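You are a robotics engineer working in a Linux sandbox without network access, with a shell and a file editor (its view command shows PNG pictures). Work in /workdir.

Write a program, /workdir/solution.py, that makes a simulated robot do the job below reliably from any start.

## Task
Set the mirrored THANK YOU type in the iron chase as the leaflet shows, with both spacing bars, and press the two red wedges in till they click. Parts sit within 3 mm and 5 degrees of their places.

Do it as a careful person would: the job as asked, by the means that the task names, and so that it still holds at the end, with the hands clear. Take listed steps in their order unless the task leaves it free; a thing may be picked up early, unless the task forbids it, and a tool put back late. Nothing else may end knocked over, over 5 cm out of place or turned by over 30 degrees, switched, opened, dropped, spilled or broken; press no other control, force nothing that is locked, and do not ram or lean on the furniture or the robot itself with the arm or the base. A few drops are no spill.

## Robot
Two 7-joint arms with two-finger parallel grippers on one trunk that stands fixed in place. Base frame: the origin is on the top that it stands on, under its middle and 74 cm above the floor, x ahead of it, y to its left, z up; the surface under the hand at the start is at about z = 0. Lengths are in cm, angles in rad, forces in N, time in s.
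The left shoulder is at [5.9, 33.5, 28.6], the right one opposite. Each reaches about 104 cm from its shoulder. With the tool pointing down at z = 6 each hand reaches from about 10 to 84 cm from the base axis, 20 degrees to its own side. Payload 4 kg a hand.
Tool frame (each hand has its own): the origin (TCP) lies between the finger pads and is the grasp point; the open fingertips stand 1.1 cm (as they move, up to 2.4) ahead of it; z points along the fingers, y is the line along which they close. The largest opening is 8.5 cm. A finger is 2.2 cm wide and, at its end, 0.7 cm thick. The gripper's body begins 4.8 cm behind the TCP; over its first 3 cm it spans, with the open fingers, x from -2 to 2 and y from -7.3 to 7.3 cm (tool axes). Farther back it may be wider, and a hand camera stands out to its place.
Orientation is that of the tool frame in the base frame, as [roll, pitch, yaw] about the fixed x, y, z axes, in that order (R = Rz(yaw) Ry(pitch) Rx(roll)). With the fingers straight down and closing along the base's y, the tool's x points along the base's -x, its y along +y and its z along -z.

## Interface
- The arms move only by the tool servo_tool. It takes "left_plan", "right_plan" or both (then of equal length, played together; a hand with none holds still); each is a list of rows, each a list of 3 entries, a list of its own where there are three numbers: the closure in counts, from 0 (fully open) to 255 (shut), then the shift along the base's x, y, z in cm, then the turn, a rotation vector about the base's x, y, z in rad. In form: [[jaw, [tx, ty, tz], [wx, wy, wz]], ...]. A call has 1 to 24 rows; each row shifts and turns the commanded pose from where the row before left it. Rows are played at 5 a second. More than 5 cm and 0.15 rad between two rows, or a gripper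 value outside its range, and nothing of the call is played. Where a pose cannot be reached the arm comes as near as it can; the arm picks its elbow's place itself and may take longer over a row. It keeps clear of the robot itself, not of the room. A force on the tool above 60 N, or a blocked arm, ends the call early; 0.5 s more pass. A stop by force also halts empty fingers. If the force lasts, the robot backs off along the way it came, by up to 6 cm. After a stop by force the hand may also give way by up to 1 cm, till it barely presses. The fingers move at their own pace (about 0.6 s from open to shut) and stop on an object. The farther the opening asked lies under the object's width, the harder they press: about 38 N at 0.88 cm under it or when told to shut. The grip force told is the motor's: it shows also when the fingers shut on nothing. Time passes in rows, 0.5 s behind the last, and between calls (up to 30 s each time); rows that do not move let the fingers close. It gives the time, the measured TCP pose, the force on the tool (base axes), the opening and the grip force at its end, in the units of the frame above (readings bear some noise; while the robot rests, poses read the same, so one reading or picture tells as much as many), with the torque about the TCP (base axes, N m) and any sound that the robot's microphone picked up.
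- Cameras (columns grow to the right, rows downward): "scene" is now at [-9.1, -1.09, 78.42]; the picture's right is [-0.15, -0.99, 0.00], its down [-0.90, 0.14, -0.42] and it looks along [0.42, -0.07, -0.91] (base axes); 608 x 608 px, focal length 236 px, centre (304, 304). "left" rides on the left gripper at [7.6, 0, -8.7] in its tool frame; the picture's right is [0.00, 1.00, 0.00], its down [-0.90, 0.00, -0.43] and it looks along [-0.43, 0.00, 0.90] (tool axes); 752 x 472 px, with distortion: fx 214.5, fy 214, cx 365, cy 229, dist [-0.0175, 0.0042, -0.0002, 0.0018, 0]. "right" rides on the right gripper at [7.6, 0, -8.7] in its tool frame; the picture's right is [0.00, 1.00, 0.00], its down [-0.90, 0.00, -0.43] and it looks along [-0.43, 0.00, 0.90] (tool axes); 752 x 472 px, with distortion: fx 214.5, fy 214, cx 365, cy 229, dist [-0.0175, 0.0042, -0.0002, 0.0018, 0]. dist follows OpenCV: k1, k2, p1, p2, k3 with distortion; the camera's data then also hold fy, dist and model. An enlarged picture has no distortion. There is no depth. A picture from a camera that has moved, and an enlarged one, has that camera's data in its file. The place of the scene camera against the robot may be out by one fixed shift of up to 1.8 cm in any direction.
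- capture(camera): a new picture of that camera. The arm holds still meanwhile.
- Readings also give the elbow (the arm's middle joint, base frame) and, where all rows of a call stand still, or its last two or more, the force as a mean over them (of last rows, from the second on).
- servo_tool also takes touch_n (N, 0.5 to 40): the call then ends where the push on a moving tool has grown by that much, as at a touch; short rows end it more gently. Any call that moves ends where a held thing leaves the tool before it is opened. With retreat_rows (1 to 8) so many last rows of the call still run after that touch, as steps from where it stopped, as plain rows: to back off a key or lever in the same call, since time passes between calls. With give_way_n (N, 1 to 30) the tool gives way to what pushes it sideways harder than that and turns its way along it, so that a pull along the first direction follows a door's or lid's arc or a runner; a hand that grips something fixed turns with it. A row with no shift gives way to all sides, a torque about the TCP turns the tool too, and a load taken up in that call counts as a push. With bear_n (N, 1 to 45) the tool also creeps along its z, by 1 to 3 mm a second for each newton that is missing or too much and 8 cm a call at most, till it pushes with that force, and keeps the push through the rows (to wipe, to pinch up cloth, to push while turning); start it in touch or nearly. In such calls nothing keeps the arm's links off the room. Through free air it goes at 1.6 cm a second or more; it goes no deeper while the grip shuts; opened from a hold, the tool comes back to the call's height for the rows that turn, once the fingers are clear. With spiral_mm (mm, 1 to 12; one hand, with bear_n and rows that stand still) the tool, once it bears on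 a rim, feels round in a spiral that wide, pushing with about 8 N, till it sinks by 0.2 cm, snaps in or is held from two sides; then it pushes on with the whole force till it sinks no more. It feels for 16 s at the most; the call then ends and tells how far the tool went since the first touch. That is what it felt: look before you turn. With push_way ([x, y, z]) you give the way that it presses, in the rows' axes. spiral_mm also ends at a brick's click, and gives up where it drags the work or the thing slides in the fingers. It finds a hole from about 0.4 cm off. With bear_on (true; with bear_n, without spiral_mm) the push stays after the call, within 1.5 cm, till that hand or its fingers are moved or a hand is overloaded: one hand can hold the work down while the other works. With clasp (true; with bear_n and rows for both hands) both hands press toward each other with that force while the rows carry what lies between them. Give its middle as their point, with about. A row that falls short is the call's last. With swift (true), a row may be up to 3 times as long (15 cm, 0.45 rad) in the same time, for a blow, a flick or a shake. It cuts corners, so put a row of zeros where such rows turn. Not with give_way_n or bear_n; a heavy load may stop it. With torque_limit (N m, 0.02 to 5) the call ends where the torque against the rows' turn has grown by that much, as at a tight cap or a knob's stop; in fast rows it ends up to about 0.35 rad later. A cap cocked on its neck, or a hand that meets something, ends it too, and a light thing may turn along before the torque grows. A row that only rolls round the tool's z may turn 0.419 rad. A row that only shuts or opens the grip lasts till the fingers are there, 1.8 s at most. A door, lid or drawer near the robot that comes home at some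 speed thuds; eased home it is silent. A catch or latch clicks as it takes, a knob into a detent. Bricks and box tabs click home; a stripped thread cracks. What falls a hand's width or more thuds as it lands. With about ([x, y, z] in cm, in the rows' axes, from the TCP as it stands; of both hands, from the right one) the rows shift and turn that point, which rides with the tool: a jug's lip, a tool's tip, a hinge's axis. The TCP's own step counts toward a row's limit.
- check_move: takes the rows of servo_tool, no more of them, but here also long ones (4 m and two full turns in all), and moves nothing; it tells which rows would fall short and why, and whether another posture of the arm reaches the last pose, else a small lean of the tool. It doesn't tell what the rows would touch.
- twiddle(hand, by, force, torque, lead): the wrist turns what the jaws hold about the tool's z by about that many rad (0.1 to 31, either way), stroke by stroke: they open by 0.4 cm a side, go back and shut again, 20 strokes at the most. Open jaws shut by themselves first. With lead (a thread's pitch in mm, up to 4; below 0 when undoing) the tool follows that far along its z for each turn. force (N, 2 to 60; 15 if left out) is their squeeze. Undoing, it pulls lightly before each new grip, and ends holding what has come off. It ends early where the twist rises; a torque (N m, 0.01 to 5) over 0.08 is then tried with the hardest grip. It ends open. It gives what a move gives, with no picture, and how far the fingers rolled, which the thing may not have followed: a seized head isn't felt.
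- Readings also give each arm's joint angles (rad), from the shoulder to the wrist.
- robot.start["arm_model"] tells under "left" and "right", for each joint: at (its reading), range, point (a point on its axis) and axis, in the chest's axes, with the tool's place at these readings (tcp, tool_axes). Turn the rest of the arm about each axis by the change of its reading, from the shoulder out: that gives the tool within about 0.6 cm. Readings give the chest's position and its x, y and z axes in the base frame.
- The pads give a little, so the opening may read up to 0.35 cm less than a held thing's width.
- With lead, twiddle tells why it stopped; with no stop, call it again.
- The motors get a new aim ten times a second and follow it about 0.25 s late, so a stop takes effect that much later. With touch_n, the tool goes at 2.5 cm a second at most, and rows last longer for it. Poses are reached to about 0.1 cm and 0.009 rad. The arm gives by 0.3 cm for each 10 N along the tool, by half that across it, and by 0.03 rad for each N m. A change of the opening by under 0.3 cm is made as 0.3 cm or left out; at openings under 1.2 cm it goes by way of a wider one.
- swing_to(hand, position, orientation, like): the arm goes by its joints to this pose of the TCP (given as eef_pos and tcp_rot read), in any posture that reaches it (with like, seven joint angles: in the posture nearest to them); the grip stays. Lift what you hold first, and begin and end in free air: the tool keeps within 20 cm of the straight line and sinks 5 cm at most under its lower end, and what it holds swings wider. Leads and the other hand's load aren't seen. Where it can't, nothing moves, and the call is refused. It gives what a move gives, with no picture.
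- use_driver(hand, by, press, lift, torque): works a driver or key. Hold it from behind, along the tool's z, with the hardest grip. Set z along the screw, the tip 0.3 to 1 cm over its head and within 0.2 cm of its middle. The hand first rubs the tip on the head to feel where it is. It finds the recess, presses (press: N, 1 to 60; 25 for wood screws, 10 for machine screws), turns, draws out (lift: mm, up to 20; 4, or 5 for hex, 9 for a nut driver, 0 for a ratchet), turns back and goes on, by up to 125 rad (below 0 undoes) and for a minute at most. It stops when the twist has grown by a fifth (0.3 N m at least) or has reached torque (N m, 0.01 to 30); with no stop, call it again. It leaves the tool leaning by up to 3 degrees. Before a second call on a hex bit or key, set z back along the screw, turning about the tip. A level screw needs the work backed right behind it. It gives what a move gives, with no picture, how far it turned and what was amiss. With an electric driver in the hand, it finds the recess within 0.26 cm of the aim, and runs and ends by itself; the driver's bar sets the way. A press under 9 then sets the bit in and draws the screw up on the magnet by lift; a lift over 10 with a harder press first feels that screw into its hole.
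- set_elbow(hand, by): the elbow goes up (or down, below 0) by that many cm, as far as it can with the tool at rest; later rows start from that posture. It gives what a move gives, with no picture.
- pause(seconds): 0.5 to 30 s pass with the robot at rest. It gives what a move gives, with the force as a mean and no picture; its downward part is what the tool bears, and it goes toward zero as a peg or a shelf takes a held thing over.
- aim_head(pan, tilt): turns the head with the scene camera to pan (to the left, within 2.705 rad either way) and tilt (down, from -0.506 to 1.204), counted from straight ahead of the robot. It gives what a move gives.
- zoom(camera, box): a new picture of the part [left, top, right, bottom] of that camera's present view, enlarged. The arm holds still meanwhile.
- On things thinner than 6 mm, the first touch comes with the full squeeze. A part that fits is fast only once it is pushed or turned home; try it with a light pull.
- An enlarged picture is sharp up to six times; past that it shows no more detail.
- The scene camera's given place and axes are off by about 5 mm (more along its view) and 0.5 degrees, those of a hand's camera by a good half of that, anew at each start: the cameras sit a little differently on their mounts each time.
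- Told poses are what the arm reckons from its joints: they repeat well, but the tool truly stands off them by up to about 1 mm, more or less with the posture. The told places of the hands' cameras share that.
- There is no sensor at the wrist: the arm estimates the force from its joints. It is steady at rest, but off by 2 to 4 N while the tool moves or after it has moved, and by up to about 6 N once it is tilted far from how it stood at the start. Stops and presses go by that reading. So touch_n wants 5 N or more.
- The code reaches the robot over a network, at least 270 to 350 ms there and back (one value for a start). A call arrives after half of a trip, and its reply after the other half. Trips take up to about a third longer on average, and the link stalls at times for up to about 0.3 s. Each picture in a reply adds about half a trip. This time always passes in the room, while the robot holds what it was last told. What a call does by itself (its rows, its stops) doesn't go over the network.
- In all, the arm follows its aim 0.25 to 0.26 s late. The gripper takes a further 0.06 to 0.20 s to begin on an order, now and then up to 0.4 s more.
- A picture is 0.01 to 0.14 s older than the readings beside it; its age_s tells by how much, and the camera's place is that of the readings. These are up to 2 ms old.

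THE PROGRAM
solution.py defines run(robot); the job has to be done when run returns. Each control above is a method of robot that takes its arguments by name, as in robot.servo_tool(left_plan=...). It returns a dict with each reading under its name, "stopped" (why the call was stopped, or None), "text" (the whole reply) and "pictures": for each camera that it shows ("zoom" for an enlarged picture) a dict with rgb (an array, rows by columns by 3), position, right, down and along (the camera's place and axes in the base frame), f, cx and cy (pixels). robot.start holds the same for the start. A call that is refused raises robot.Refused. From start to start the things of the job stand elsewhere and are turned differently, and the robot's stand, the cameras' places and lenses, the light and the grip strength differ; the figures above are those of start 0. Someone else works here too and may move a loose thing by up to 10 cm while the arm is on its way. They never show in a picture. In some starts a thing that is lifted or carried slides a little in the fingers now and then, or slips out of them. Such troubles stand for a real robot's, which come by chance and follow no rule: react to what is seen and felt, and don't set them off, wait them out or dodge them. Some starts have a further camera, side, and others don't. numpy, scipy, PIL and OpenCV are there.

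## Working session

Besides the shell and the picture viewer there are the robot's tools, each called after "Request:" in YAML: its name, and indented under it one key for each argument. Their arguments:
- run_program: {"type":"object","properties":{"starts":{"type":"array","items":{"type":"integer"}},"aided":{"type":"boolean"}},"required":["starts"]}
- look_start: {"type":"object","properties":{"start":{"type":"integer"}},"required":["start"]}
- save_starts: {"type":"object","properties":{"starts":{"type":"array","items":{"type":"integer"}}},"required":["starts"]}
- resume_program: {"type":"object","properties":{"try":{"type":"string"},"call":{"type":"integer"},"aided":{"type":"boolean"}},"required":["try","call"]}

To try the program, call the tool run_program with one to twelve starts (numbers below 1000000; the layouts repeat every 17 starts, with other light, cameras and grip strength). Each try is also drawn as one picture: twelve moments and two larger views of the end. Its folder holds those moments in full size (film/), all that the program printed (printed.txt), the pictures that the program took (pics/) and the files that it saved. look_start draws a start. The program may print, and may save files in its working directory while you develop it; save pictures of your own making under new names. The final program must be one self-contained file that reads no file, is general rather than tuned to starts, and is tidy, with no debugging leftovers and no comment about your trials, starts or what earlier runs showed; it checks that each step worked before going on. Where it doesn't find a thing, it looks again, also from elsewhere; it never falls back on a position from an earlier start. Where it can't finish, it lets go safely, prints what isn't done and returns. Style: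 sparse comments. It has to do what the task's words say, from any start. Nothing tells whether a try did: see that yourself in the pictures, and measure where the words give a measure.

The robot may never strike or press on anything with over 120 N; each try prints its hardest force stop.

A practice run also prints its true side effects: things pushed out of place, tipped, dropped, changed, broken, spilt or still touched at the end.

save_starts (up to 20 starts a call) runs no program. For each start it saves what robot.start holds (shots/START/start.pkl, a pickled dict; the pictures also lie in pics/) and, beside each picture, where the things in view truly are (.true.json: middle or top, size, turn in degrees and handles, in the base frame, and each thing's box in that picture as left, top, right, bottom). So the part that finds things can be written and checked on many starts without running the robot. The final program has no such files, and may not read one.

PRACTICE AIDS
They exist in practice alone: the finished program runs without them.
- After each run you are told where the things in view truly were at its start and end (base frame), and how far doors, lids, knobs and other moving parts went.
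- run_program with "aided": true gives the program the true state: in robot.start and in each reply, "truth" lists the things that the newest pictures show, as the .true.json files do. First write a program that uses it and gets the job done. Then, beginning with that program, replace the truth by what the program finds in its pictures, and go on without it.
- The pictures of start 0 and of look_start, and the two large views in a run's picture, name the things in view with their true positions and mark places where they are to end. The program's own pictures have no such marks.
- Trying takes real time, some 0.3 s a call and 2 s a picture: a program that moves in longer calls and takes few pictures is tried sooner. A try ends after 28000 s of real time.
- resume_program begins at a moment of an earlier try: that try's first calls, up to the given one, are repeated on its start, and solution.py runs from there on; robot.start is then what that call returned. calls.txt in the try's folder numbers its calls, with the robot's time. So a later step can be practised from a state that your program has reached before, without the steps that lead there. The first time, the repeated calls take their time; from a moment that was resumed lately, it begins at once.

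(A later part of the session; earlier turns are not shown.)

```bash
cd /workdir; cat src/c_vision.py
```

```text
# ---------------------------------------------------------------- pictures

class Picture:
    def __init__(self, data, mount=np.zeros(6)):
        self.rgb = data["rgb"].astype(np.float32)
        axes = Rotation.from_matrix(np.stack([data[k] for k in ("right", "down", "along")], 1))
        self.told = pose(data["position"], axes.as_matrix())
        self.camera = self.told @ offset(mount)
        self.focal = data["f"]
        self.centre = np.array([data["cx"], data["cy"]]) - 0.5
        self.size = np.array(self.rgb.shape[1::-1])
        self.hidden = np.zeros(self.rgb.shape[:2], np.uint8)
        self.tool = None

    @property
    def eye(self):
        return self.camera[:3, 3]

    def project(self, points, camera=None):
        local = carry(inverse(self.camera if camera is None else camera), points)
        return local[..., :2] / np.maximum(local[..., 2:], 1e-3) * self.focal + self.centre

    def scale(self, point):
        return self.focal / np.linalg.norm(point - self.eye)

    def sample(self, pixels, image=None):
        pixels = np.clip(pixels, -9, 9999).astype(np.float32)
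        return cv2.remap(self.rgb if image is None else image, pixels, None, cv2.INTER_LINEAR,
                         borderMode=cv2.BORDER_REPLICATE)

    def hide(self, solids):
        for corners in solids:
            pixels = np.clip(self.project(corners), -3e4, 3e4).astype(np.int32)
            cv2.fillConvexPoly(self.hidden, cv2.convexHull(pixels), 1)
        self.hidden = cv2.dilate(self.hidden, np.ones((5, 5), np.uint8))

    def shows(self, pixels, border=4):
        inside = np.all((pixels >= border) & (pixels < self.size - border), -1)
        index = np.clip(pixels, 0, self.size - 1).astype(int)
        return inside & (self.hidden[index[..., 1], index[..., 0]] == 0)

    def plan_view(self, plane, half, cell):
        """Resample the square round a plane's origin as seen from straight above it."""
        steps = np.arange(-half, half + 1) * cell
        pixels = self.project(carry(plane, lifted(np.stack(np.meshgrid(steps, steps), -1), 0)))
        blur = 0.4 * cell * self.scale(plane[:3, 3])
        source = cv2.GaussianBlur(self.rgb, (0, 0), blur) if blur > 0.6 else self.rgb
        return self.sample(pixels, source), pixels


def tones(rgb):
    return np.log(rgb + 12) @ TONES.T


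def coarse_match(picture, shapes, guess, reach, swing, cell=0.1):
    """Slide and turn each shape's outline over the picture. Gives (score, shape, pose), best first."""
    level = shapes[0].height
    plane = guess @ pose((0, 0, level))
    slide = int(math.ceil(reach / cell))
    half = slide + int((max(s.radius for s in shapes) + 2.5) / cell)
    view, pixels = picture.plan_view(plane, half, cell)
    seen = picture.shows(pixels)
    tone = cv2.GaussianBlur(tones(view), (0, 0), 0.8)
    slope = np.stack([cv2.Sobel(tone, -1, 1, 0), cv2.Sobel(tone, -1, 0, 1)], -1) / 8
    slope /= np.linalg.norm(slope, axis=-1, keepdims=True) + EDGE_FLOOR[:, None]
    angles = np.arange(24) * math.tau / 24
    fit = np.einsum("yxkd,db->kbyx", slope, np.float32([np.cos(angles), np.sin(angles)]))
    fit[CREASE] = np.abs(fit[CREASE])
    fit = np.where(seen, np.maximum(fit, 0) ** 2, np.float32(0.2)).astype(np.float32)
    windows = sliding_window_view(fit, (2 * slide + 1,) * 2, (2, 3))
    eye = carry(inverse(guess), picture.eye)
    found = []
    for shape in shapes:
        span = min(swing, math.pi / shape.symmetry)
        count = 2 * int(math.ceil(span * shape.radius / (1.6 * cell))) + 1
        best = (-1.0, shape, guess)
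        for yaw in np.linspace(-span, span, count):
            frame = pose(yaw=yaw)
            points, tangents, kinds = shape.edges(carry(inverse(frame), eye))
            if len(points) < 8:
                continue
            keep = np.linspace(0, len(points) - 1, min(len(points), 110)).astype(int)
            ends = carry(frame, [points[keep], points[keep] + 0.01 * tangents[keep]])
            flat = eye[:2] + (ends[..., :2] - eye[:2]) * (eye[2] - level) / (eye[2] - ends[..., 2:])
            way = flat[1] - flat[0]
            bins = np.rint(np.arctan2(way[:, 0], -way[:, 1]) * 24 / math.tau).astype(int) % 24
            at = np.clip(np.rint(flat[0] / cell).astype(int) + half - slide, 0, 2 * (half - slide))
            score = np.tensordot(EDGE_WEIGHT[kinds[keep]], windows[kinds[keep], bins, at[:, 1], at[:, 0]], 1)
            score /= EDGE_WEIGHT[kinds[keep]].sum()
            row, column = np.unravel_index(score.argmax(), score.shape)
            if score[row, column] > best[0]:
                place = ((column - slide) * cell, (row - slide) * cell, 0)
                best = (float(score[row, column]), shape, guess @ pose(place, yaw=yaw))
        found.append(best)
    return sorted(found, key=lambda item: -item[0])


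def trace_edges(picture, shape, frame, reach):
    """Look for each model edge point along its normal in the picture."""
    points, tangents, kinds = shape.edges(carry(inverse(frame), picture.eye))
    pixels = picture.project(carry(frame, points))
    keep = picture.shows(pixels)
    if keep.sum() < 8:
        return None
    points, tangents, kinds, pixels = points[keep], tangents[keep], kinds[keep], pixels[keep]
    way = picture.project(carry(frame, points + 0.01 * tangents)) - pixels
    way /= np.linalg.norm(way, axis=1, keepdims=True) + 1e-9
    inward = way[:, ::-1] * [1, -1]
    steps = np.arange(-int(2 * reach) - 6, int(2 * reach) + 7) / 2
    lines = pixels[:, None] + steps[:, None] * inward[:, None]
    spread = np.clip(0.03 * picture.scale(frame[:3, 3]), 0.5, 2.5)
    profile = np.mean([picture.sample(lines + k * spread * way[:, None]) for k in (-1, -0.5, 0, 0.5, 1)], 0)
    strength = np.linalg.norm(gaussian_filter1d(profile, 1.6, 1, order=1), axis=2)
    strength /= np.sqrt(profile.mean((1, 2))[:, None] + 10)
    rise = gaussian_filter1d(tones(profile), 3.0, 1, order=1)[np.arange(len(kinds)), :, kinds]
    gate = np.where(kinds[:, None] == CREASE, 1, np.clip(rise / 0.008, 0, 1))
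    peak = (strength >= np.roll(strength, 1, 1)) & (strength > np.roll(strength, -1, 1))
    merit = np.sqrt(strength) * gate * peak * np.exp(-0.5 * (steps / reach) ** 2) * (np.abs(steps) <= reach)
    best, rows = np.clip(merit.argmax(1), 1, len(steps) - 2), np.arange(len(kinds))
    before, top, after = (strength[rows, best + k] for k in (-1, 0, 1))
    shift = steps[best] + 0.25 * (before - after) / np.minimum(before - 2 * top + after, -1e-6)
    hit = (merit[rows, best] > 0) & (top * gate[rows, best] > 0.07)
    return dict(points=points[hit], pixels=(pixels + shift[:, None] * inward)[hit], normals=inward[hit],
                kinds=kinds[hit], tried=kinds)


def edge_errors(picture, frame, edges, camera=None):
    return np.sum((picture.project(carry(frame, edges["points"]), camera) - edges["pixels"]) * edges["normals"], 1)


class Sighting:
    def __init__(self, shape, frame, support, picture, edges):
        self.shape, self.pose, self.support, self.picture, self.edges = shape, frame, support, picture, edges


def fine_fit(picture, shape, guess, slack, start=None, first=0.16):
    """Fit a pose to the picture's edges; slack is how far it may stray from the guess, in six axes."""
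    scale = picture.scale(guess[:3, 3])
    change = np.zeros(6)
    if start is not None:
        lead = inverse(guess) @ start
        change = np.r_[lead[:3, 3], rotvec(lead[:3, :3])]
    for reach in (first, 0.6 * first, 0.06, 0.04):
        reach = max(reach * scale, 1.6)
        edges = trace_edges(picture, shape, guess @ offset(change), reach)
        if edges is None or len(edges["points"]) < 8:
            return Sighting(shape, guess, 0.0, picture, None)
        for _ in range(4):
            errors = edge_errors(picture, guess @ offset(change), edges)
            slopes = np.stack([edge_errors(picture, guess @ offset(change + 1e-4 * e), edges) - errors
                               for e in np.eye(6)], 1) / 1e-4
            weights = EDGE_WEIGHT[edges["kinds"]] / (1 + (errors / (0.3 * reach)) ** 2) / max(1, 0.3 * reach) ** 2
            stiffness = 1 / np.square(slack)
            change -= np.linalg.solve(slopes.T * weights @ slopes + np.diag(stiffness),
                                      slopes.T @ (weights * errors) + stiffness * change)
    frame = guess @ offset(change)
    close = np.abs(edge_errors(picture, frame, edges)) < max(0.9, 0.022 * scale)
    support = EDGE_WEIGHT[edges["kinds"][close]].sum() / EDGE_WEIGHT[edges["tried"]].sum()
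    total = len(shape.edges(carry(inverse(frame), picture.eye))[0])
    support *= min(1.0, len(edges["tried"]) / (shape.least_seen * total))
    return Sighting(shape, frame, float(support), picture, edges)


def fit_mount(sightings, mount):
    """Find how a hand camera sits on its mount from several sightings of one thing at rest."""
    first = sightings[0].pose
    rest = pose([*first[:2, 3], 0], yaw=heading(first))

    def errors(x):
        frame = rest @ offset([x[6], x[7], x[8], 0, 0, x[9]])
        parts = [edge_errors(s.picture, frame, s.edges, s.picture.told @ offset(x[:6])) for s in sightings]
        soft = np.concatenate(parts)
        soft = np.sign(soft) * np.sqrt(np.log1p(soft ** 2) + 0.01 * np.abs(soft))
        return np.r_[soft, x[:6] / MOUNT_SLACK, x[8] / 0.005]

    x = least_squares(errors, np.r_[mount, np.zeros(4)], x_scale=np.r_[MOUNT_SLACK, 0.1, 0.1, 0.1, 0.01]).x
    return x[:6], rest @ offset([x[6], x[7], x[8], 0, 0, x[9]])



def locate(picture, shape, guess, reach, swing=0.12, slack=ON_TABLE, first=0.16):
    """Find a shape within some reach of where it is expected."""
    cell = 0.1 if shape.radius < 4 else 0.15
    start = coarse_match(picture, [shape], guess, reach, swing, cell)[0][2]
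    fits = [fine_fit(picture, shape, guess, slack, start, first)]
    if fits[0].support < 0.85:
        fits.append(fine_fit(picture, shape, guess, slack, None, first))
    return max(fits, key=lambda s: s.support)


def redness(sighting):
    shape = sighting.shape
    top = lifted(rectangle(*shape.size[:2]) * np.linspace(0.2, 0.8, 4)[:, None, None], shape.height)
    colour = np.log(sighting.picture.sample(sighting.picture.project(carry(sighting.pose, top))) + 12)
    return float(np.median(colour @ [1, -1.5, 0.5]))


def identify(picture, place, reach=1.5, slack=ON_TABLE):
    """The part that stands near a place, as far as the picture tells."""
    guess = pose(place)
    options = (coarse_match(picture, list(BLOCKS.values()), guess, reach, math.pi)[:3]
               + coarse_match(picture, [WEDGE], guess, reach, math.pi)
               + coarse_match(picture, [BAR], guess, 6.5, math.pi, 0.2))
    fits = [fine_fit(picture, shape, frame, slack, first=0.25 if shape is BAR else 0.16)
            for score, shape, frame in options if score > 0.3]
    log("    id", place[:2], [(o[1].name, round(o[0], 2)) for o in options], [(s.shape.name, round(s.support, 2), round(redness(s), 2)) for s in fits], level=2)  #DBG
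    fits = [s for s in fits if (s.shape is WEDGE) == (redness(s) > 0.5) or s.shape is BAR]
    return max(fits, key=lambda s: s.support, default=None)


def find_chase(picture, place, shape=CHASE):
    score, _, frame = coarse_match(picture, [shape], pose(place), 3.0, math.pi, 0.25)[0]
    log("    chase?", place[:2], score, level=2)  #DBG
    if score < 0.3:
        return None
    return max((locate(picture, shape, frame @ pose(yaw=k * math.pi / 2), 0.8, 0.03, ROUGH, 0.3) for k in range(4)),
               key=lambda s: s.support)
```

```bash
cd /workdir; cat src/d_table.py src/e_arm.py
```

```text
# ---------------------------------------------------------------- the table

CELL = 0.5
CORNER = np.array([-15.0, -80.0])
CELLS = lifted(np.stack(np.meshgrid(np.arange(200), np.arange(400), indexing="ij"), -1) * CELL + CORNER, 0)


def disc(radius):
    steps = np.arange(-int(radius / CELL), int(radius / CELL) + 1) * CELL
    return (np.hypot(*np.meshgrid(steps, steps)) <= radius).astype(np.uint8)


def grown(mask, radius):
    return cv2.dilate(mask.astype(np.uint8), disc(radius)) > 0


def shrunk(mask, radius):
    return ~grown(~mask, radius)


def spread(values, kernel):
    return cv2.filter2D(values.astype(np.float32), -1, kernel.astype(np.float32) / kernel.sum())


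def ring_kernel(inner, outer):
    hole = disc(inner)
    return disc(outer) - np.pad(hole, (len(disc(outer)) - len(hole)) // 2)


def peaks(response, least, apart):
    tops = (response >= cv2.dilate(response, disc(apart))) & (response > least)
    found = []
    for point in CELLS[tops][np.argsort(-response[tops])]:
        if all(np.linalg.norm(point - other) > apart for other in found):
            found.append(point)
    return found


def footprint(points):
    mask = np.zeros(CELLS.shape[:2], np.uint8)
    index = np.int32(np.rint((points[:, :2] - CORNER) / CELL))
    return cv2.fillConvexPoly(mask, cv2.convexHull(index[:, ::-1].copy()), 1) > 0


def on_level(point, eye, z):
    """Where the sight line through a point meets a level."""
    return eye + (point - eye) * (z - eye[2]) / (point[..., 2:] - eye[2])


def joined(mask, seeds):
    """The patches of a mask that reach the seeds, or its largest patch."""
    count, labels = cv2.connectedComponents(shrunk(mask, 0.5).astype(np.uint8), connectivity=4)
    votes = np.bincount(labels[seeds] if seeds.any() else labels.ravel(), minlength=count)
    votes[0] = 0
    return mask & grown((votes >= (20 if seeds.any() else max(votes.max(), 1)))[labels], 0.75)


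class TableView:
    """A picture laid out on the table's plane and sorted into green top, glare and the rest."""

    def __init__(self, picture, known):
        pixels = picture.project(CELLS)
        colour = picture.sample(pixels, cv2.GaussianBlur(picture.rgb, (0, 0), 0.8))
        self.eye, self.seen = picture.eye, picture.shows(pixels)
        self.light = np.log(colour[..., 1] + 12)
        green = np.log(colour + 12) @ [-0.7, 1, -0.3]
        self.glare = self.seen & (colour.min(-1) > 205) & (colour[..., 1] > 248)
        sample = green[known & self.seen & ~self.glare]
        level = np.clip(np.median(sample) - 0.075, -0.05, 0.07) if len(sample) > 200 else 0.06
        self.plain = self.seen & (green > level) & (colour[..., 0] < 246)

    def on_top(self, points, z):
        steep = [p for p in points if np.linalg.norm(p[:2] - self.eye[:2]) < 1.4 * self.eye[2]]
        return [on_level(p, self.eye, z) * [1, 1, 0] for p in steep]

    def spots(self, free, least):
        """Places where something small stands on the table."""
        around = ring_kernel(3.0, 5.0)
        taken = self.seen & ~self.plain & ~self.glare
        response = spread(taken, disc(1.25)) - spread(taken, around)
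        response *= (spread(free, around) > 0.25) & shrunk(self.seen, 2.0)
        return self.on_top(peaks(response, least, 2.6), 1.1)

    def frames(self, free):
        """Places with a light patch inside a dark ring."""
        dark = cv2.erode(self.light.astype(np.float32), disc(0.75))
        response = spread(dark, disc(4.5)) - spread(dark, ring_kernel(6.5, 8.0))
        response *= (spread(free, ring_kernel(11.0, 14.0)) > 0.4) & (spread(self.seen, disc(8.5)) > 0.9)
        return self.on_top(peaks(response, 0.2, 6.0)[:3], 1.5)


class Table:
    def __init__(self):
        self.top = np.zeros(CELLS.shape[:2], bool)
        self.free, self.ground = self.top, None

    @property
    def wall(self):
        """The y of the table's left edge, where a wall may rise."""
        return CELLS[shrunk(self.free, 1.0)][:, 1].max() + 1.0

    def add_overview(self, picture):
        view = TableView(picture, self.top)
        self.top = self.top | joined(view.plain | grown(shrunk(view.glare, 5.0), 5.0), self.top)
        self.mark_free(shrunk(self.top, 2.5))

    def add(self, picture):
        view = TableView(picture, self.free)
        self.mark_free(joined(view.plain | (view.glare & shrunk(self.top, 0.5)), self.free))
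        return view

    def mark_free(self, mask):
        self.free, self.ground = self.free | mask, None

    def heights(self, things):
        """How high the hand has to stay over each cell. Wide unknown things count as tall."""
        if self.ground is None:
            taken = grown(shrunk(~self.free, 0.75), 1.0)
            wide = grown(shrunk(taken, 4.5), 6.0) & grown(taken, 1.5)
            depth = cv2.distanceTransform(wide.astype(np.uint8), cv2.DIST_L2, 3) * CELL
            self.ground = np.maximum(7.5 * taken, wide * np.minimum(6 + 4 * depth, 29))
            self.ground[CELLS[..., 1] > self.wall - 1.5] = 99
        heights = self.ground.copy()
        for corners in things:
            cells = grown(footprint(corners), 0.5)
            heights[cells] = np.maximum(heights[cells], corners[:, 2].max() + 0.3)
        return heights


def intrusion(heights, points):
    """How deep points reach into the things on the table, summed."""
    index = np.clip(np.rint((points[..., :2] - CORNER) / CELL).astype(int), 0, np.array(heights.shape) - 1)
    return np.clip(heights[index[..., 0], index[..., 1]] - points[..., 2], 0, 10).sum(-1)


# ---------------------------------------------------------------- the arms

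POINT_DOWN = np.diag([1.0, -1.0, -1.0])
OPEN = 8.52
NEAREST, FARTHEST = 25.6, 71.8


class Trouble(Exception):
    """A step did not work out."""


def tool_pose(place, yaw, tilt=0.0):
    return pose(place, turn(UP * yaw) @ POINT_DOWN @ turn([0, tilt, 0]))


def raised(frame, by):
    return shifted(frame, UP * by)


def tip_reach(opening):
    """How far the fingertips stand ahead of the TCP; they swing on an arc."""
    return math.sqrt(5.7 ** 2 - (opening / 2 - 0.55) ** 2) - 3.26


def fingertips(opening):
    half = opening / 2
    return box((-1.1, 1.1), (-half - 0.75, -half, half, half + 0.75), (tip_reach(opening),))


def hand_points(opening):
    """Points on the hull of the fingers, the camera and the wrist, in the tool frame."""
    half = opening / 2
    wrist = [(4.8 * math.cos(a), 4.8 * math.sin(a), z) for a in np.arange(6) * math.tau / 6 for z in (-11, -21, -31)]
    return np.r_[fingertips(opening), box((-1.1, 1.1), (-half - 1.8, half + 1.8), (tip_reach(opening) - 2.5,)),
                 box((-2, 2), np.array([-1, 1]) * max(half + 3.2, 6.0), (-5.0,)),
                 box((6.5, 9.5), (-3, 0, 3), (-7.5,)), wrist]


def finger_solids(opening):
    """Convex pieces of the gripper that hide things from its camera, in the tool frame."""
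    half, tip = opening / 2, tip_reach(opening)
    solids = [box((-3.8, 3.8), (-3.8, 3.8), (-6.0, -9.0))]
    for side in (-1, 1):
        solids.append(box((-1.2, 1.2), (side * (half - 0.04), side * (half + 0.9)), (tip + 0.1, tip - 3.8)))
        solids.append(box((-0.9, 0.9), (side * half, side * (half + 1.6)), (tip - 1.5, tip - 3.8)))
        solids.append(np.r_[box((-2, 2), (side * half, side * (half + 3.2)), (tip - 3.6,)),
                            box((-2, 2), (0, side * 7.3), (-7.5,))])
    return solids


def between(first, second, share):
    spin = rotvec(second[:3, :3] @ first[:3, :3].T)
    return pose(first[:3, 3] + share * (second[:3, 3] - first[:3, 3]), turn(share * spin) @ first[:3, :3])


class Link:
    def __init__(self, robot):
        self.robot, self.reading = robot, dict(robot.start)

    def call(self, control, **arguments):
        self.reading.update(getattr(self.robot, control)(**arguments))
        return self.reading["stopped"]

    def zoom(self, camera, region):
        return self.robot.zoom(camera=camera, box=list(region))["pictures"]["zoom"]

    def overview(self):
        return Picture(self.robot.capture(camera="scene")["pictures"]["scene"])


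class Arm:
    def __init__(self, link, side):
        self.link, self.side = link, side
        model = link.robot.start["arm_model"][side]
        points = np.array(model["point"] + [model["tcp"]]) + link.reading["chest position"]
        self.shoulder = np.array([*points[0, :2], points[1, 2]])
        self.upper, self.fore, self.hand = (np.linalg.norm(points[i + 2] - points[i]) for i in (1, 3, 5))
        self.mirror = -np.sign(model["axis"][0][2])
        self.lens = Picture(link.robot.start["pictures"][side])
        self.camera = inverse(self.pose) @ self.lens.told
        self.mount, self.calibrated = np.zeros(6), False
        self.aim, self.opening = self.pose, OPEN
        self.load = None

    @property
    def pose(self):
        reading = self.link.reading
        return pose(reading[self.side + "_eef_pos"],
                    Rotation.from_euler("xyz", reading[self.side + "_tcp_rot"]).as_matrix())

    @property
    def width(self):
        return self.link.reading[self.side + "_grip_width"]

    @property
    def angles(self):
        return np.array(self.link.reading[self.side + "_joint angles"])

    def wrist(self, tool):
        return tool[:3, 3] - self.hand * tool[:3, 2] - self.shoulder

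    def bearing(self, point):
        return math.atan2(point[1] - self.shoulder[1], point[0] - self.shoulder[0])

    def polar(self, radius, bearing, z):
        return np.array([self.shoulder[0] + radius * math.cos(bearing), self.shoulder[1] + radius * math.sin(bearing), z])

    def can_reach(self, tool):
        """Whether a pose is well within the joints' ranges with the elbow straight up."""
        wrist = self.wrist(tool)
        span = np.linalg.norm(wrist)
        if not NEAREST <= span <= FARTHEST:
            return False
        azimuth = math.atan2(wrist[1], wrist[0])
        bend = math.acos((span ** 2 - self.upper ** 2 - self.fore ** 2) / (2 * self.upper * self.fore))
        lean = (math.atan2(math.hypot(*wrist[:2]), wrist[2])
                - math.atan2(self.fore * math.sin(bend), self.upper + self.fore * math.cos(bend)))
        rest = (turn(UP * azimuth) @ turn([0, lean + bend, 0])).T @ tool[:3, :3]
        roll, spin = math.atan2(rest[1, 2], rest[0, 2]), math.atan2(-rest[2, 1], rest[2, 0])
        return abs(azimuth) < 2.0 and abs(spin) < 2.7 and abs(roll) < 1.3 and rest[2, 2] > -0.32

    def coordinates(self, tool):
        wrist = self.wrist(tool)
        azimuth = math.atan2(wrist[1], wrist[0])
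        axis = np.cross(-UP, tool[:3, 2])
        tilt = axis * math.acos(np.clip(-tool[2, 2], -1, 1)) / (np.linalg.norm(axis) + 1e-12)
        spin = wrap(heading(turn(-tilt) @ tool[:3, :3]) - azimuth)
        here = np.allclose(tool[:3, :3], self.aim[:3, :3]) and gap(tool, self.aim) < 1
        if here and abs(spin) > 2.2 and spin * self.mirror * self.angles[6] > 0:
            spin -= math.copysign(math.tau, spin)
        return np.array([*wrist[:2], tool[2, 3], *tilt[:2], spin])

    def path(self, start, goal, step):
        """Poses along a straight way that bends round the shoulder and keeps the last joint off its stops."""
        first, last = self.coordinates(start), self.coordinates(goal)
        nearest = min(NEAREST + 0.5, *(np.linalg.norm(self.wrist(t)) for t in (start, goal)))

        def at(share):
            x, y, z, *tilt, spin = first + share * (last - first)
            axes = turn([*tilt, 0]) @ turn(UP * (math.atan2(y, x) + spin)) @ POINT_DOWN
            rise = z - self.hand * axes[2, 2] - self.shoulder[2]
            swell = max(1.0, math.sqrt(max(nearest ** 2 - rise ** 2, 0)) / math.hypot(x, y))
            return pose(self.shoulder + [x * swell, y * swell, rise] + self.hand * axes[:, 2], axes)

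        shares = np.linspace(0, 1, 17)
        fine = np.array([at(s) for s in shares])
        shifts = np.linalg.norm(np.diff(fine[:, :3, 3], axis=0), axis=1)
        turns = np.linalg.norm(np.diff(fine[:, :3, :3], axis=0), axis=(1, 2)) / math.sqrt(2)
        cost = np.r_[0, np.cumsum(np.maximum(shifts / step, turns / 0.125) + 1e-9)]
        count = math.ceil(cost[-1])
        weights = np.r_[0.4, np.ones(count), 0.4] if count > 1 else np.ones(1)
        return [at(s) for s in np.interp(np.cumsum(weights) / weights.sum() * cost[-1], cost, shares)]

    def route(self, goals, step=4.0):
        poses = [self.aim]
        for goal in goals:
            poses += self.path(poses[-1], goal, step)
        return poses[1:]

    def rows(self, poses):
        """Rounded steps through the poses, and the poses that they add up to."""
        jaw = int(round(np.interp(self.opening, (0, 2.92, 3.52, 5.24, OPEN), (255, 167, 150, 100, 0))))
        rows, track = [], [self.aim]
        for goal in poses:
            last = track[-1]
            shift = np.round(goal[:3, 3] - last[:3, 3], 2)
            spin = np.round(rotvec(goal[:3, :3] @ last[:3, :3].T), 3)
            rows.append([jaw, shift.tolist(), spin.tolist()])
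            track.append(pose(last[:3, 3] + shift, turn(spin) @ last[:3, :3]))
        return rows, track

    def play(self, poses, **options):
        """Run through the poses. Gives why the arm stopped early, or None."""
        for part in np.array_split(np.array(poses), math.ceil(len(poses) / 24)):
            rows, track = self.rows(part)
            stopped = self.link.call("servo_tool", **{self.side + "_plan": rows}, **options)
            self.aim = track[-1]
            if stopped:
                log("   stop:", stopped[:110], self.link.reading[self.side + "_force"])  #DBG
                line = [between(a, b, s) for a, b in zip(track, track[1:]) for s in np.linspace(0, 1, 21)]
                now = self.pose
                self.aim = min(line, key=lambda p: np.linalg.norm((p - now) * [10, 10, 10, 1]))
                if np.linalg.norm(self.aim[:3, 3] - now[:3, 3]) > 0.4:
                    self.aim = now
                return stopped
        return None

    def move(self, *goals, step=4.0):
        self.follow(self.route(goals, step))

    def follow(self, poses):
        """Move through free air."""
        stopped = self.play(poses)
        miss = np.linalg.norm(self.pose[:3, 3] - self.aim[:3, 3])
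        log("   miss", 10 * (self.pose[:3, 3] - self.aim[:3, 3]), self.angles, level=2 if miss < 0.15 else 1)  #DBG
        if stopped or miss > 0.6:
            self.aim = self.pose
            raise Trouble(stopped or "the arm fell short")
        self.aim = between(self.aim, self.pose, 0.25)

    def feel(self, goal, step=0.5, force=7.0):
        """Move till something is touched. Gives whether it was."""
        return bool(self.play(self.route([goal], step), touch_n=force))

    def grip(self, opening):
        self.opening = min(max(opening, 0), OPEN)
        self.play([self.aim])

    def clear_of_robot(self, poses):
        picks = np.unique(np.linspace(len(poses) - 1, 0, 24).round().astype(int))
        try:
            reply = self.link.robot.check_move(**{self.side + "_plan": self.rows([poses[i] for i in picks])[0]})
        except self.link.robot.Refused:
            return False
        if "fall short" in reply["text"]: log("   check:", reply["text"][:200])  #DBG
        return "fall short" not in reply["text"]

    def look_at(self, points=None):
        """An undistorted picture, enlarged as far as it still holds the given points."""
        size = self.lens.size
        low, high = np.zeros(2), size
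        if points is not None:
            pixels = np.clip(self.lens.project(points, self.pose @ self.camera @ offset(self.mount)), 0, size)
            low, high = pixels.min(0), pixels.max(0)
        half = size / 2 * np.clip(np.max((high - low) / size), 1 / 6, 1)
        middle = np.clip((low + high) / 2, half, size - half)
        region = [int(round(v)) for v in (*(middle - half), *(middle + half))]
        picture = Picture(self.link.zoom(self.side, region), self.mount)
        picture.tool = picture.told @ inverse(self.camera)
        picture.hide([carry(picture.tool, s) for s in finger_solids(self.width)])
        return picture
```

```bash
cd /workdir; cat src/f_bench.py dev/dbg.py dev/e6.py dev/P.py dev/mont.py
```

```text
# ---------------------------------------------------------------- looking round and getting about

ROWS = (("K", "N", "A", "H", "T"), ("heart", "U", "O", "Y", "star"))
CARRY_Z, HIGH_Z = 4.0, 33.0
FOUND, SURE = 0.68, 0.8


class Part:
    def __init__(self, shape, frame, quality):
        self.shape, self.pose, self.quality = shape, frame, quality
        self.failed = set()


class Slot:
    """A part's place in the chase, with the lowest level that the fingertips may have there."""

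    def __init__(self, shape, x, y, tips, last=False):
        self.shape, self.pose, self.tips, self.last = shape, pose((x, y, FLOOR)), tips, last
        self.done = False


def lay_out():
    slots, y = [], HEAD_Y
    for row, tips in zip(ROWS, (RIM + 0.15, FLOOR + BAR.height + 0.15)):
        x = -INNER_X
        for name in row:
            width = BLOCKS[name].size[0]
            slots.append(Slot(BLOCKS[name], x + width / 2, y - BLOCK_DEPTH / 2, tips, name == row[-1]))
            x += width
        slots.append(Slot(BAR, 0, y - BLOCK_DEPTH - BAR.size[1] / 2, RIM + 0.13))
        y -= BLOCK_DEPTH + BAR.size[1]
    return slots + [Slot(WEDGE, x * np.mean(NOTCH_X), (y + NOTCH_Y) / 2, FLOOR + BAR.height + 0.1) for x in (-1, 1)]


class Bench:
    """What is known of the table, and the arms' ways across it."""

    def __init__(self, robot):
        self.link = Link(robot)
        self.left, self.right = self.arms = [Arm(self.link, side) for side in ("left", "right")]
        self.table, self.slots = Table(), lay_out()
        self.chase, self.loose, self.parked = None, [], None

    def contents(self, but=None):
        return [(s.shape, self.chase @ s.pose) for s in self.slots if s.done and s is not but]

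    def heights(self, but=None):
        things = [(p.shape, p.pose) for p in self.loose if p is not but]
        if self.chase is not None:
            things += [(CHASE, self.chase)] + self.contents()
        return self.table.heights([carry(frame, shape.corners) for shape, frame in things])

    def lacking(self, least):
        wanted = [s.shape for s in self.slots if not s.done]
        return [shape for shape in set(wanted)
                if sum(p.shape is shape and p.quality >= least for p in self.loose) < wanted.count(shape)]

    def account_for(self, shape, frame, eye):
        """A known thing no longer counts as an unknown obstacle."""
        corners = carry(frame, shape.hull(0.8))
        self.table.mark_free(footprint(np.r_[corners, on_level(corners, eye, 0)]))

    def note(self, sighting):
        frame = pose([*sighting.pose[:2, 3], 0], yaw=heading(sighting.pose))
        rivals = [p for p in self.loose if gap(p.pose, frame) < 1.6]
        if all(p.quality < sighting.support for p in rivals):
            self.loose = [p for p in self.loose if p not in rivals] + [Part(sighting.shape, frame, sighting.support)]
            self.account_for(sighting.shape, frame, sighting.picture.eye)
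            log("  found", sighting.shape.name, ps(frame), round(sighting.support, 2))  #DBG

    def explained(self, place):
        things = [(p.shape, p.pose) for p in self.loose if p.quality >= SURE]
        if self.chase is not None:
            things.append((CHASE, self.chase))
        return any(np.all(np.abs(carry(inverse(frame), place))[:2] < shape.size[:2] / 2 + 0.5)
                   for shape, frame in things)

    def look_round(self, arm, least=0.47, near=None):
        """Map what a hand camera shows and make out the things in it that are not yet known."""
        view = self.table.add(arm.look_at())
        if self.chase is None:
            self.look_for_chase(arm, view)
        spots = [s for s in view.spots(self.table.free, least) if near is None or np.linalg.norm(s - near) < 16]
        while spots := [s for s in spots if not self.explained(s)]:
            group = [s for s in spots if np.linalg.norm(s - spots[0]) < 0.4 * view.eye[2]]
            picture = arm.look_at(np.concatenate([s + box((-3.5, 3.5), (-3.5, 3.5), (0, 2)) for s in group]))
            for spot in group:
                sighting = None if self.explained(spot) else identify(picture, spot, slack=self.slack(arm))
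                if sighting and sighting.support >= FOUND:
                    self.note(sighting)
            spots = [s for s in spots if not any(s is g for g in group)]

    def look_for_chase(self, arm, view):
        for place in view.frames(self.table.free):
            sighting = find_chase(arm.look_at(place + box((-11, 11), (-11, 11), (0, 2))), place)
            log("  chase", sighting and (ps(sighting.pose), sighting.support))  #DBG
            if sighting and sighting.support >= SURE:
                self.chase = pose([*sighting.pose[:2, 3], 0], yaw=heading(sighting.pose))
                self.account_for(CHASE, self.chase, view.eye)
                return

    @staticmethod
    def slack(arm):
        return ON_TABLE if arm.calibrated else ROUGH

    def outermost(self, radius, margin):
        """The bearing farthest to the left at which the left hand keeps clear of the table's edge."""
        return math.asin(np.clip((self.table.wall - margin - self.left.shoulder[1]) / radius, -0.7, 0.96))

    def viewpoints(self):
        for radius, z, tilt, lag in ((36, 33, 0, 0), (44, 31, 0.3, 0.3), (28, 29, -0.15, 0.15)):
            first = self.outermost(radius, 16) - lag
            for arm, bearings in ((self.left, np.arange(first, -1.45, -0.6)), (self.right, (0.4 - lag, 1.0 - lag))):
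                for bearing in bearings:
                    yield arm, tool_pose(arm.polar(radius, bearing, z), bearing, tilt)

    def survey(self, enough):
        for count, (arm, view) in enumerate(self.viewpoints()):
            if enough(count):
                return
            try:
                self.travel(arm, view, OPEN)
            except Trouble:
                continue
            log(" view", arm.side, view[:3, 3])  #DBG
            self.look_round(arm, 0.47 if count < 6 else 0.3)
            if count in (0, 2):
                self.table.add_overview(self.link.overview())

    def first_look(self):
        self.table.add_overview(Picture(self.link.robot.start["pictures"]["scene"]))
        for arm in self.arms:
            self.look_round(arm)
        self.survey(lambda count: count >= 2 and self.chase is not None
                    and not self.lacking(SURE if count < 6 else FOUND))

    def park(self, arm):
        if self.parked is not arm:
            bearing = min(0.9, self.outermost(30, 15)) if arm is self.left else -0.85
            self.go(arm, tool_pose(arm.polar(30, bearing, 44), bearing))
            self.parked = arm

    def travel(self, arm, goal, opening=None):
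        self.park(self.right if arm is self.left else self.left)
        if opening is not None:
            arm.opening = opening
        self.go(arm, goal)

    def go(self, arm, goal):
        """Take the clearest of a few ways to a pose, keeping a load low."""
        points = hand_points(max(arm.opening, arm.width))
        if arm.load:
            points = np.r_[points, carry(inverse(arm.load.grip), arm.load.part.shape.corners)]
        heights = self.heights()

        def at_least(tool, z):
            return raised(tool, max(0.0, z - carry(tool, points)[:, 2].min()))

        def hub(tool):
            place = np.array([np.clip(tool[0, 3], 20, 36), *tool[1:3, 3]])
            radius = np.clip(np.linalg.norm((place - arm.shoulder)[:2]), 27, 68)
            place = arm.polar(radius, arm.bearing(place), place[2])
            return tool_pose(place, arm.bearing(place) + np.clip(arm.coordinates(tool)[5], -2.5, 2.5))

        ways = []
        for level, penalty in ((CARRY_Z, 0 if arm.load else 1), (9.0, 2 if arm.load else 0), (HIGH_Z - 2, 12 if arm.load else 3)):
            first, last = at_least(arm.aim, level), at_least(goal, level)
            for middle in ([], [hub(last)], [hub(first)], [hub(first), hub(last)]):
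                poses = np.array(arm.route([first, *middle, last, goal]))
                swept = np.einsum("nij,pj->npi", poses[:, :3, :3], points) + poses[:, None, :3, 3]
                stretch = max(np.linalg.norm(arm.wrist(p)) for p in poses) - FARTHEST - 0.5
                cost = intrusion(heights, swept).sum() + 0.1 * len(poses) + penalty + 50 * (stretch > 0)
                ways.append((cost, poses))
                log("    way", level, len(middle), round(cost, 1), level=3)  #DBG
        ways.sort(key=lambda way: way[0])
        for cost, poses in ways[:6]:
            if arm.clear_of_robot(poses):
                log("   go", arm.side, goal[:3, 3], "cost", round(cost - 0.1 * len(poses), 1), "top", poses[:, 2, 3].max().round(1), level=1 if cost - 0.1 * len(poses) > 3 else 2)  #DBG
                return arm.follow(poses)
        raise Trouble("there is no clear way")

    def vantages(self, arm, target, z):
        """For each of several headings, a pose from which the camera looks down on a place."""
        heights, points, found = self.heights(), hand_points(OPEN), []
        for spin in (0.0, 0.8, -0.8, 1.6, -1.6, 2.4, -2.4):
            yaw = arm.bearing(target) + spin
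            ahead = np.array([math.cos(yaw), math.sin(yaw), 0])
            for rise, back in itertools.product((0, 4, 8, 12), (4, 0, 8)):
                view = tool_pose(target * [1, 1, 0] - back * ahead + UP * (z + rise), yaw)
                if arm.can_reach(view) and intrusion(heights, carry(view, points)) < 1:
                    found.append((spin, view))
                    break
        return found

    def sight_chase(self, arm, reach=0.6):
        """Measure the chase from where the hand is now."""
        picture = arm.look_at(carry(self.chase, CHASE.hull(reach)))
        others = self.contents()
        if arm.load:
            others.append((arm.load.part.shape, picture.tool @ inverse(arm.load.grip)))
        sighting = locate(picture, CHASE.among(self.chase, others), self.chase, reach, 0.05, self.slack(arm), 0.25)
        log("  chase", ps(sighting.pose), round(sighting.support, 2), level=2 if sighting.support > .85 and gap(sighting.pose, self.chase) < .08 else 1)  #DBG
        if sighting.support < FOUND:
            raise Trouble("the chase is not where it was")
        if arm.calibrated:
            self.chase = sighting.pose
        return sighting

    def calibrate(self, arm):
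        """See the chase from three sides to find how the hand camera sits."""
        views = sorted(self.vantages(arm, self.chase[:3, 3], 10.0), key=lambda v: v[0])
        if len(views) < 2:
            raise Trouble("the chase is out of reach")
        sightings = []
        for index in np.unique(np.linspace(0, len(views) - 1, 3).round().astype(int)):
            self.travel(arm, views[index][1], OPEN)
            sightings.append(self.sight_chase(arm, 1.2))
        for _ in range(2):
            arm.mount, self.chase = fit_mount(sightings, arm.mount)
            for s in sightings:
                s.picture.camera = s.picture.told @ offset(arm.mount)
            again = [fine_fit(s.picture, s.shape, self.chase, ON_TABLE) for s in sightings]
            sightings = [new if new.edges else old for old, new in zip(sightings, again)]
        arm.calibrated = True
        log(" mount", arm.side, arm.mount * 1000, ps(self.chase), [(ps(s.pose), round(s.support, 2)) for s in sightings])  #DBG


LEVEL = 2
CLOCK = [None]
np.set_printoptions(precision=2, suppress=True, linewidth=220)
def log(*a, level=1):
    if level <= LEVEL:
        print(("%6.1f" % CLOCK[0].reading["time"] if CLOCK[0] else "") + (" " if level == 1 else "~"), *a)
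def ps(T): return f"[{T[0,3]:.2f} {T[1,3]:.2f} {T[2,3]:.2f} yaw {math.degrees(heading(T)):.1f} tilt {math.degrees(math.acos(min(1,T[2,2]))):.1f}]"
_init = Link.__init__
def _new(self, robot):
    _init(self, robot); CLOCK[0] = self
Link.__init__ = _new
def save_map(b, name="map.png"):
    cv2.imwrite(name, cv2.resize(cv2.applyColorMap(np.uint8(np.clip(b.heights() * 8, 0, 255)), cv2.COLORMAP_JET)[::-1, ::-1], None, fx=2, fy=2))

def run(robot):
    import time, pickle
    b = Bench(robot)
    t0 = time.process_time()
    b.first_look()
    log("LACK", [s.name for s in b.lacking(SURE)], [s.name for s in b.lacking(FOUND)], "cpu", time.process_time() - t0)
    for p in b.loose: log("PART", p.shape.name, ps(p.pose), round(p.quality, 2))
    save_map(b)
    pickle.dump(dict(free=b.table.free, top=b.table.top, chase=b.chase, loose=[(p.shape.name, p.pose, p.quality) for p in b.loose]), open("state.pkl", "wb"))
    b.calibrate(b.left)
    c = b.chase[:3, 3]
    y = c[1] if c[1] > 15 else 0
    b.park(b.left)
    pic = b.link.overview()
    px = pic.project(box((48, 66), (c[1] - 28, c[1] + 28), (0, 14)))
    b.link.zoom("scene", [int(v) for v in np.clip([*px.min(0), *px.max(0)], 0, 607)])
import sys,glob,json,pickle,time,os
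sys.path.insert(0,'/workdir/dev')
from mont import mont
for _f in sorted(glob.glob('/workdir/src/*.py')):
    exec(compile(open(_f).read(),_f,'exec'))
def load(f):
    p={k:(np.array(v) if isinstance(v,list) else v) for k,v in json.load(open(f[:-4]+'.json')).items()}
    p['rgb']=cv2.imread(f)[...,::-1].copy(); return p
def draw(s,im=None):
    p=s.picture
    if im is None: im=p.rgb[...,::-1].astype(np.uint8).copy()
    pts,_,k=s.shape.edges(carry(inverse(s.pose),p.eye))
    for u in p.project(carry(s.pose,pts)): cv2.circle(im,tuple(np.int32(u*16+.5)),16,(255,0,255),-1,cv2.LINE_AA,4)
    if s.edges:
        e=edge_errors(p,s.pose,s.edges)
        for u,x in zip(s.edges['pixels'],e):
            if abs(x)<max(.9,.022*p.scale(s.pose[:3,3])): cv2.circle(im,tuple(np.int32(u*16+.5)),20,(255,255,0),-1,cv2.LINE_AA,4)
    return im

exec(open('/workdir/dev/dbg.py').read())
import sys,cv2,numpy as np
def mont(ims,cols,out,scale=1):
    h=max(i.shape[0] for i in ims); w=max(i.shape[1] for i in ims)
    ims=[cv2.copyMakeBorder(i if i.ndim==3 else cv2.cvtColor(i,8),0,h-i.shape[0],0,w-i.shape[1],0) for i in ims]
    while len(ims)%cols: ims.append(np.zeros_like(ims[0]))
    g=np.vstack([np.hstack(ims[i:i+cols]) for i in range(0,len(ims),cols)])
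    if scale!=1: g=cv2.resize(g,None,fx=scale,fy=scale,interpolation=cv2.INTER_AREA)
    cv2.imwrite(out,g)
if __name__=='__main__':
    mont([cv2.imread(f) for f in sys.argv[3:]],int(sys.argv[1]),'/workdir/t.png',float(sys.argv[2]))
```

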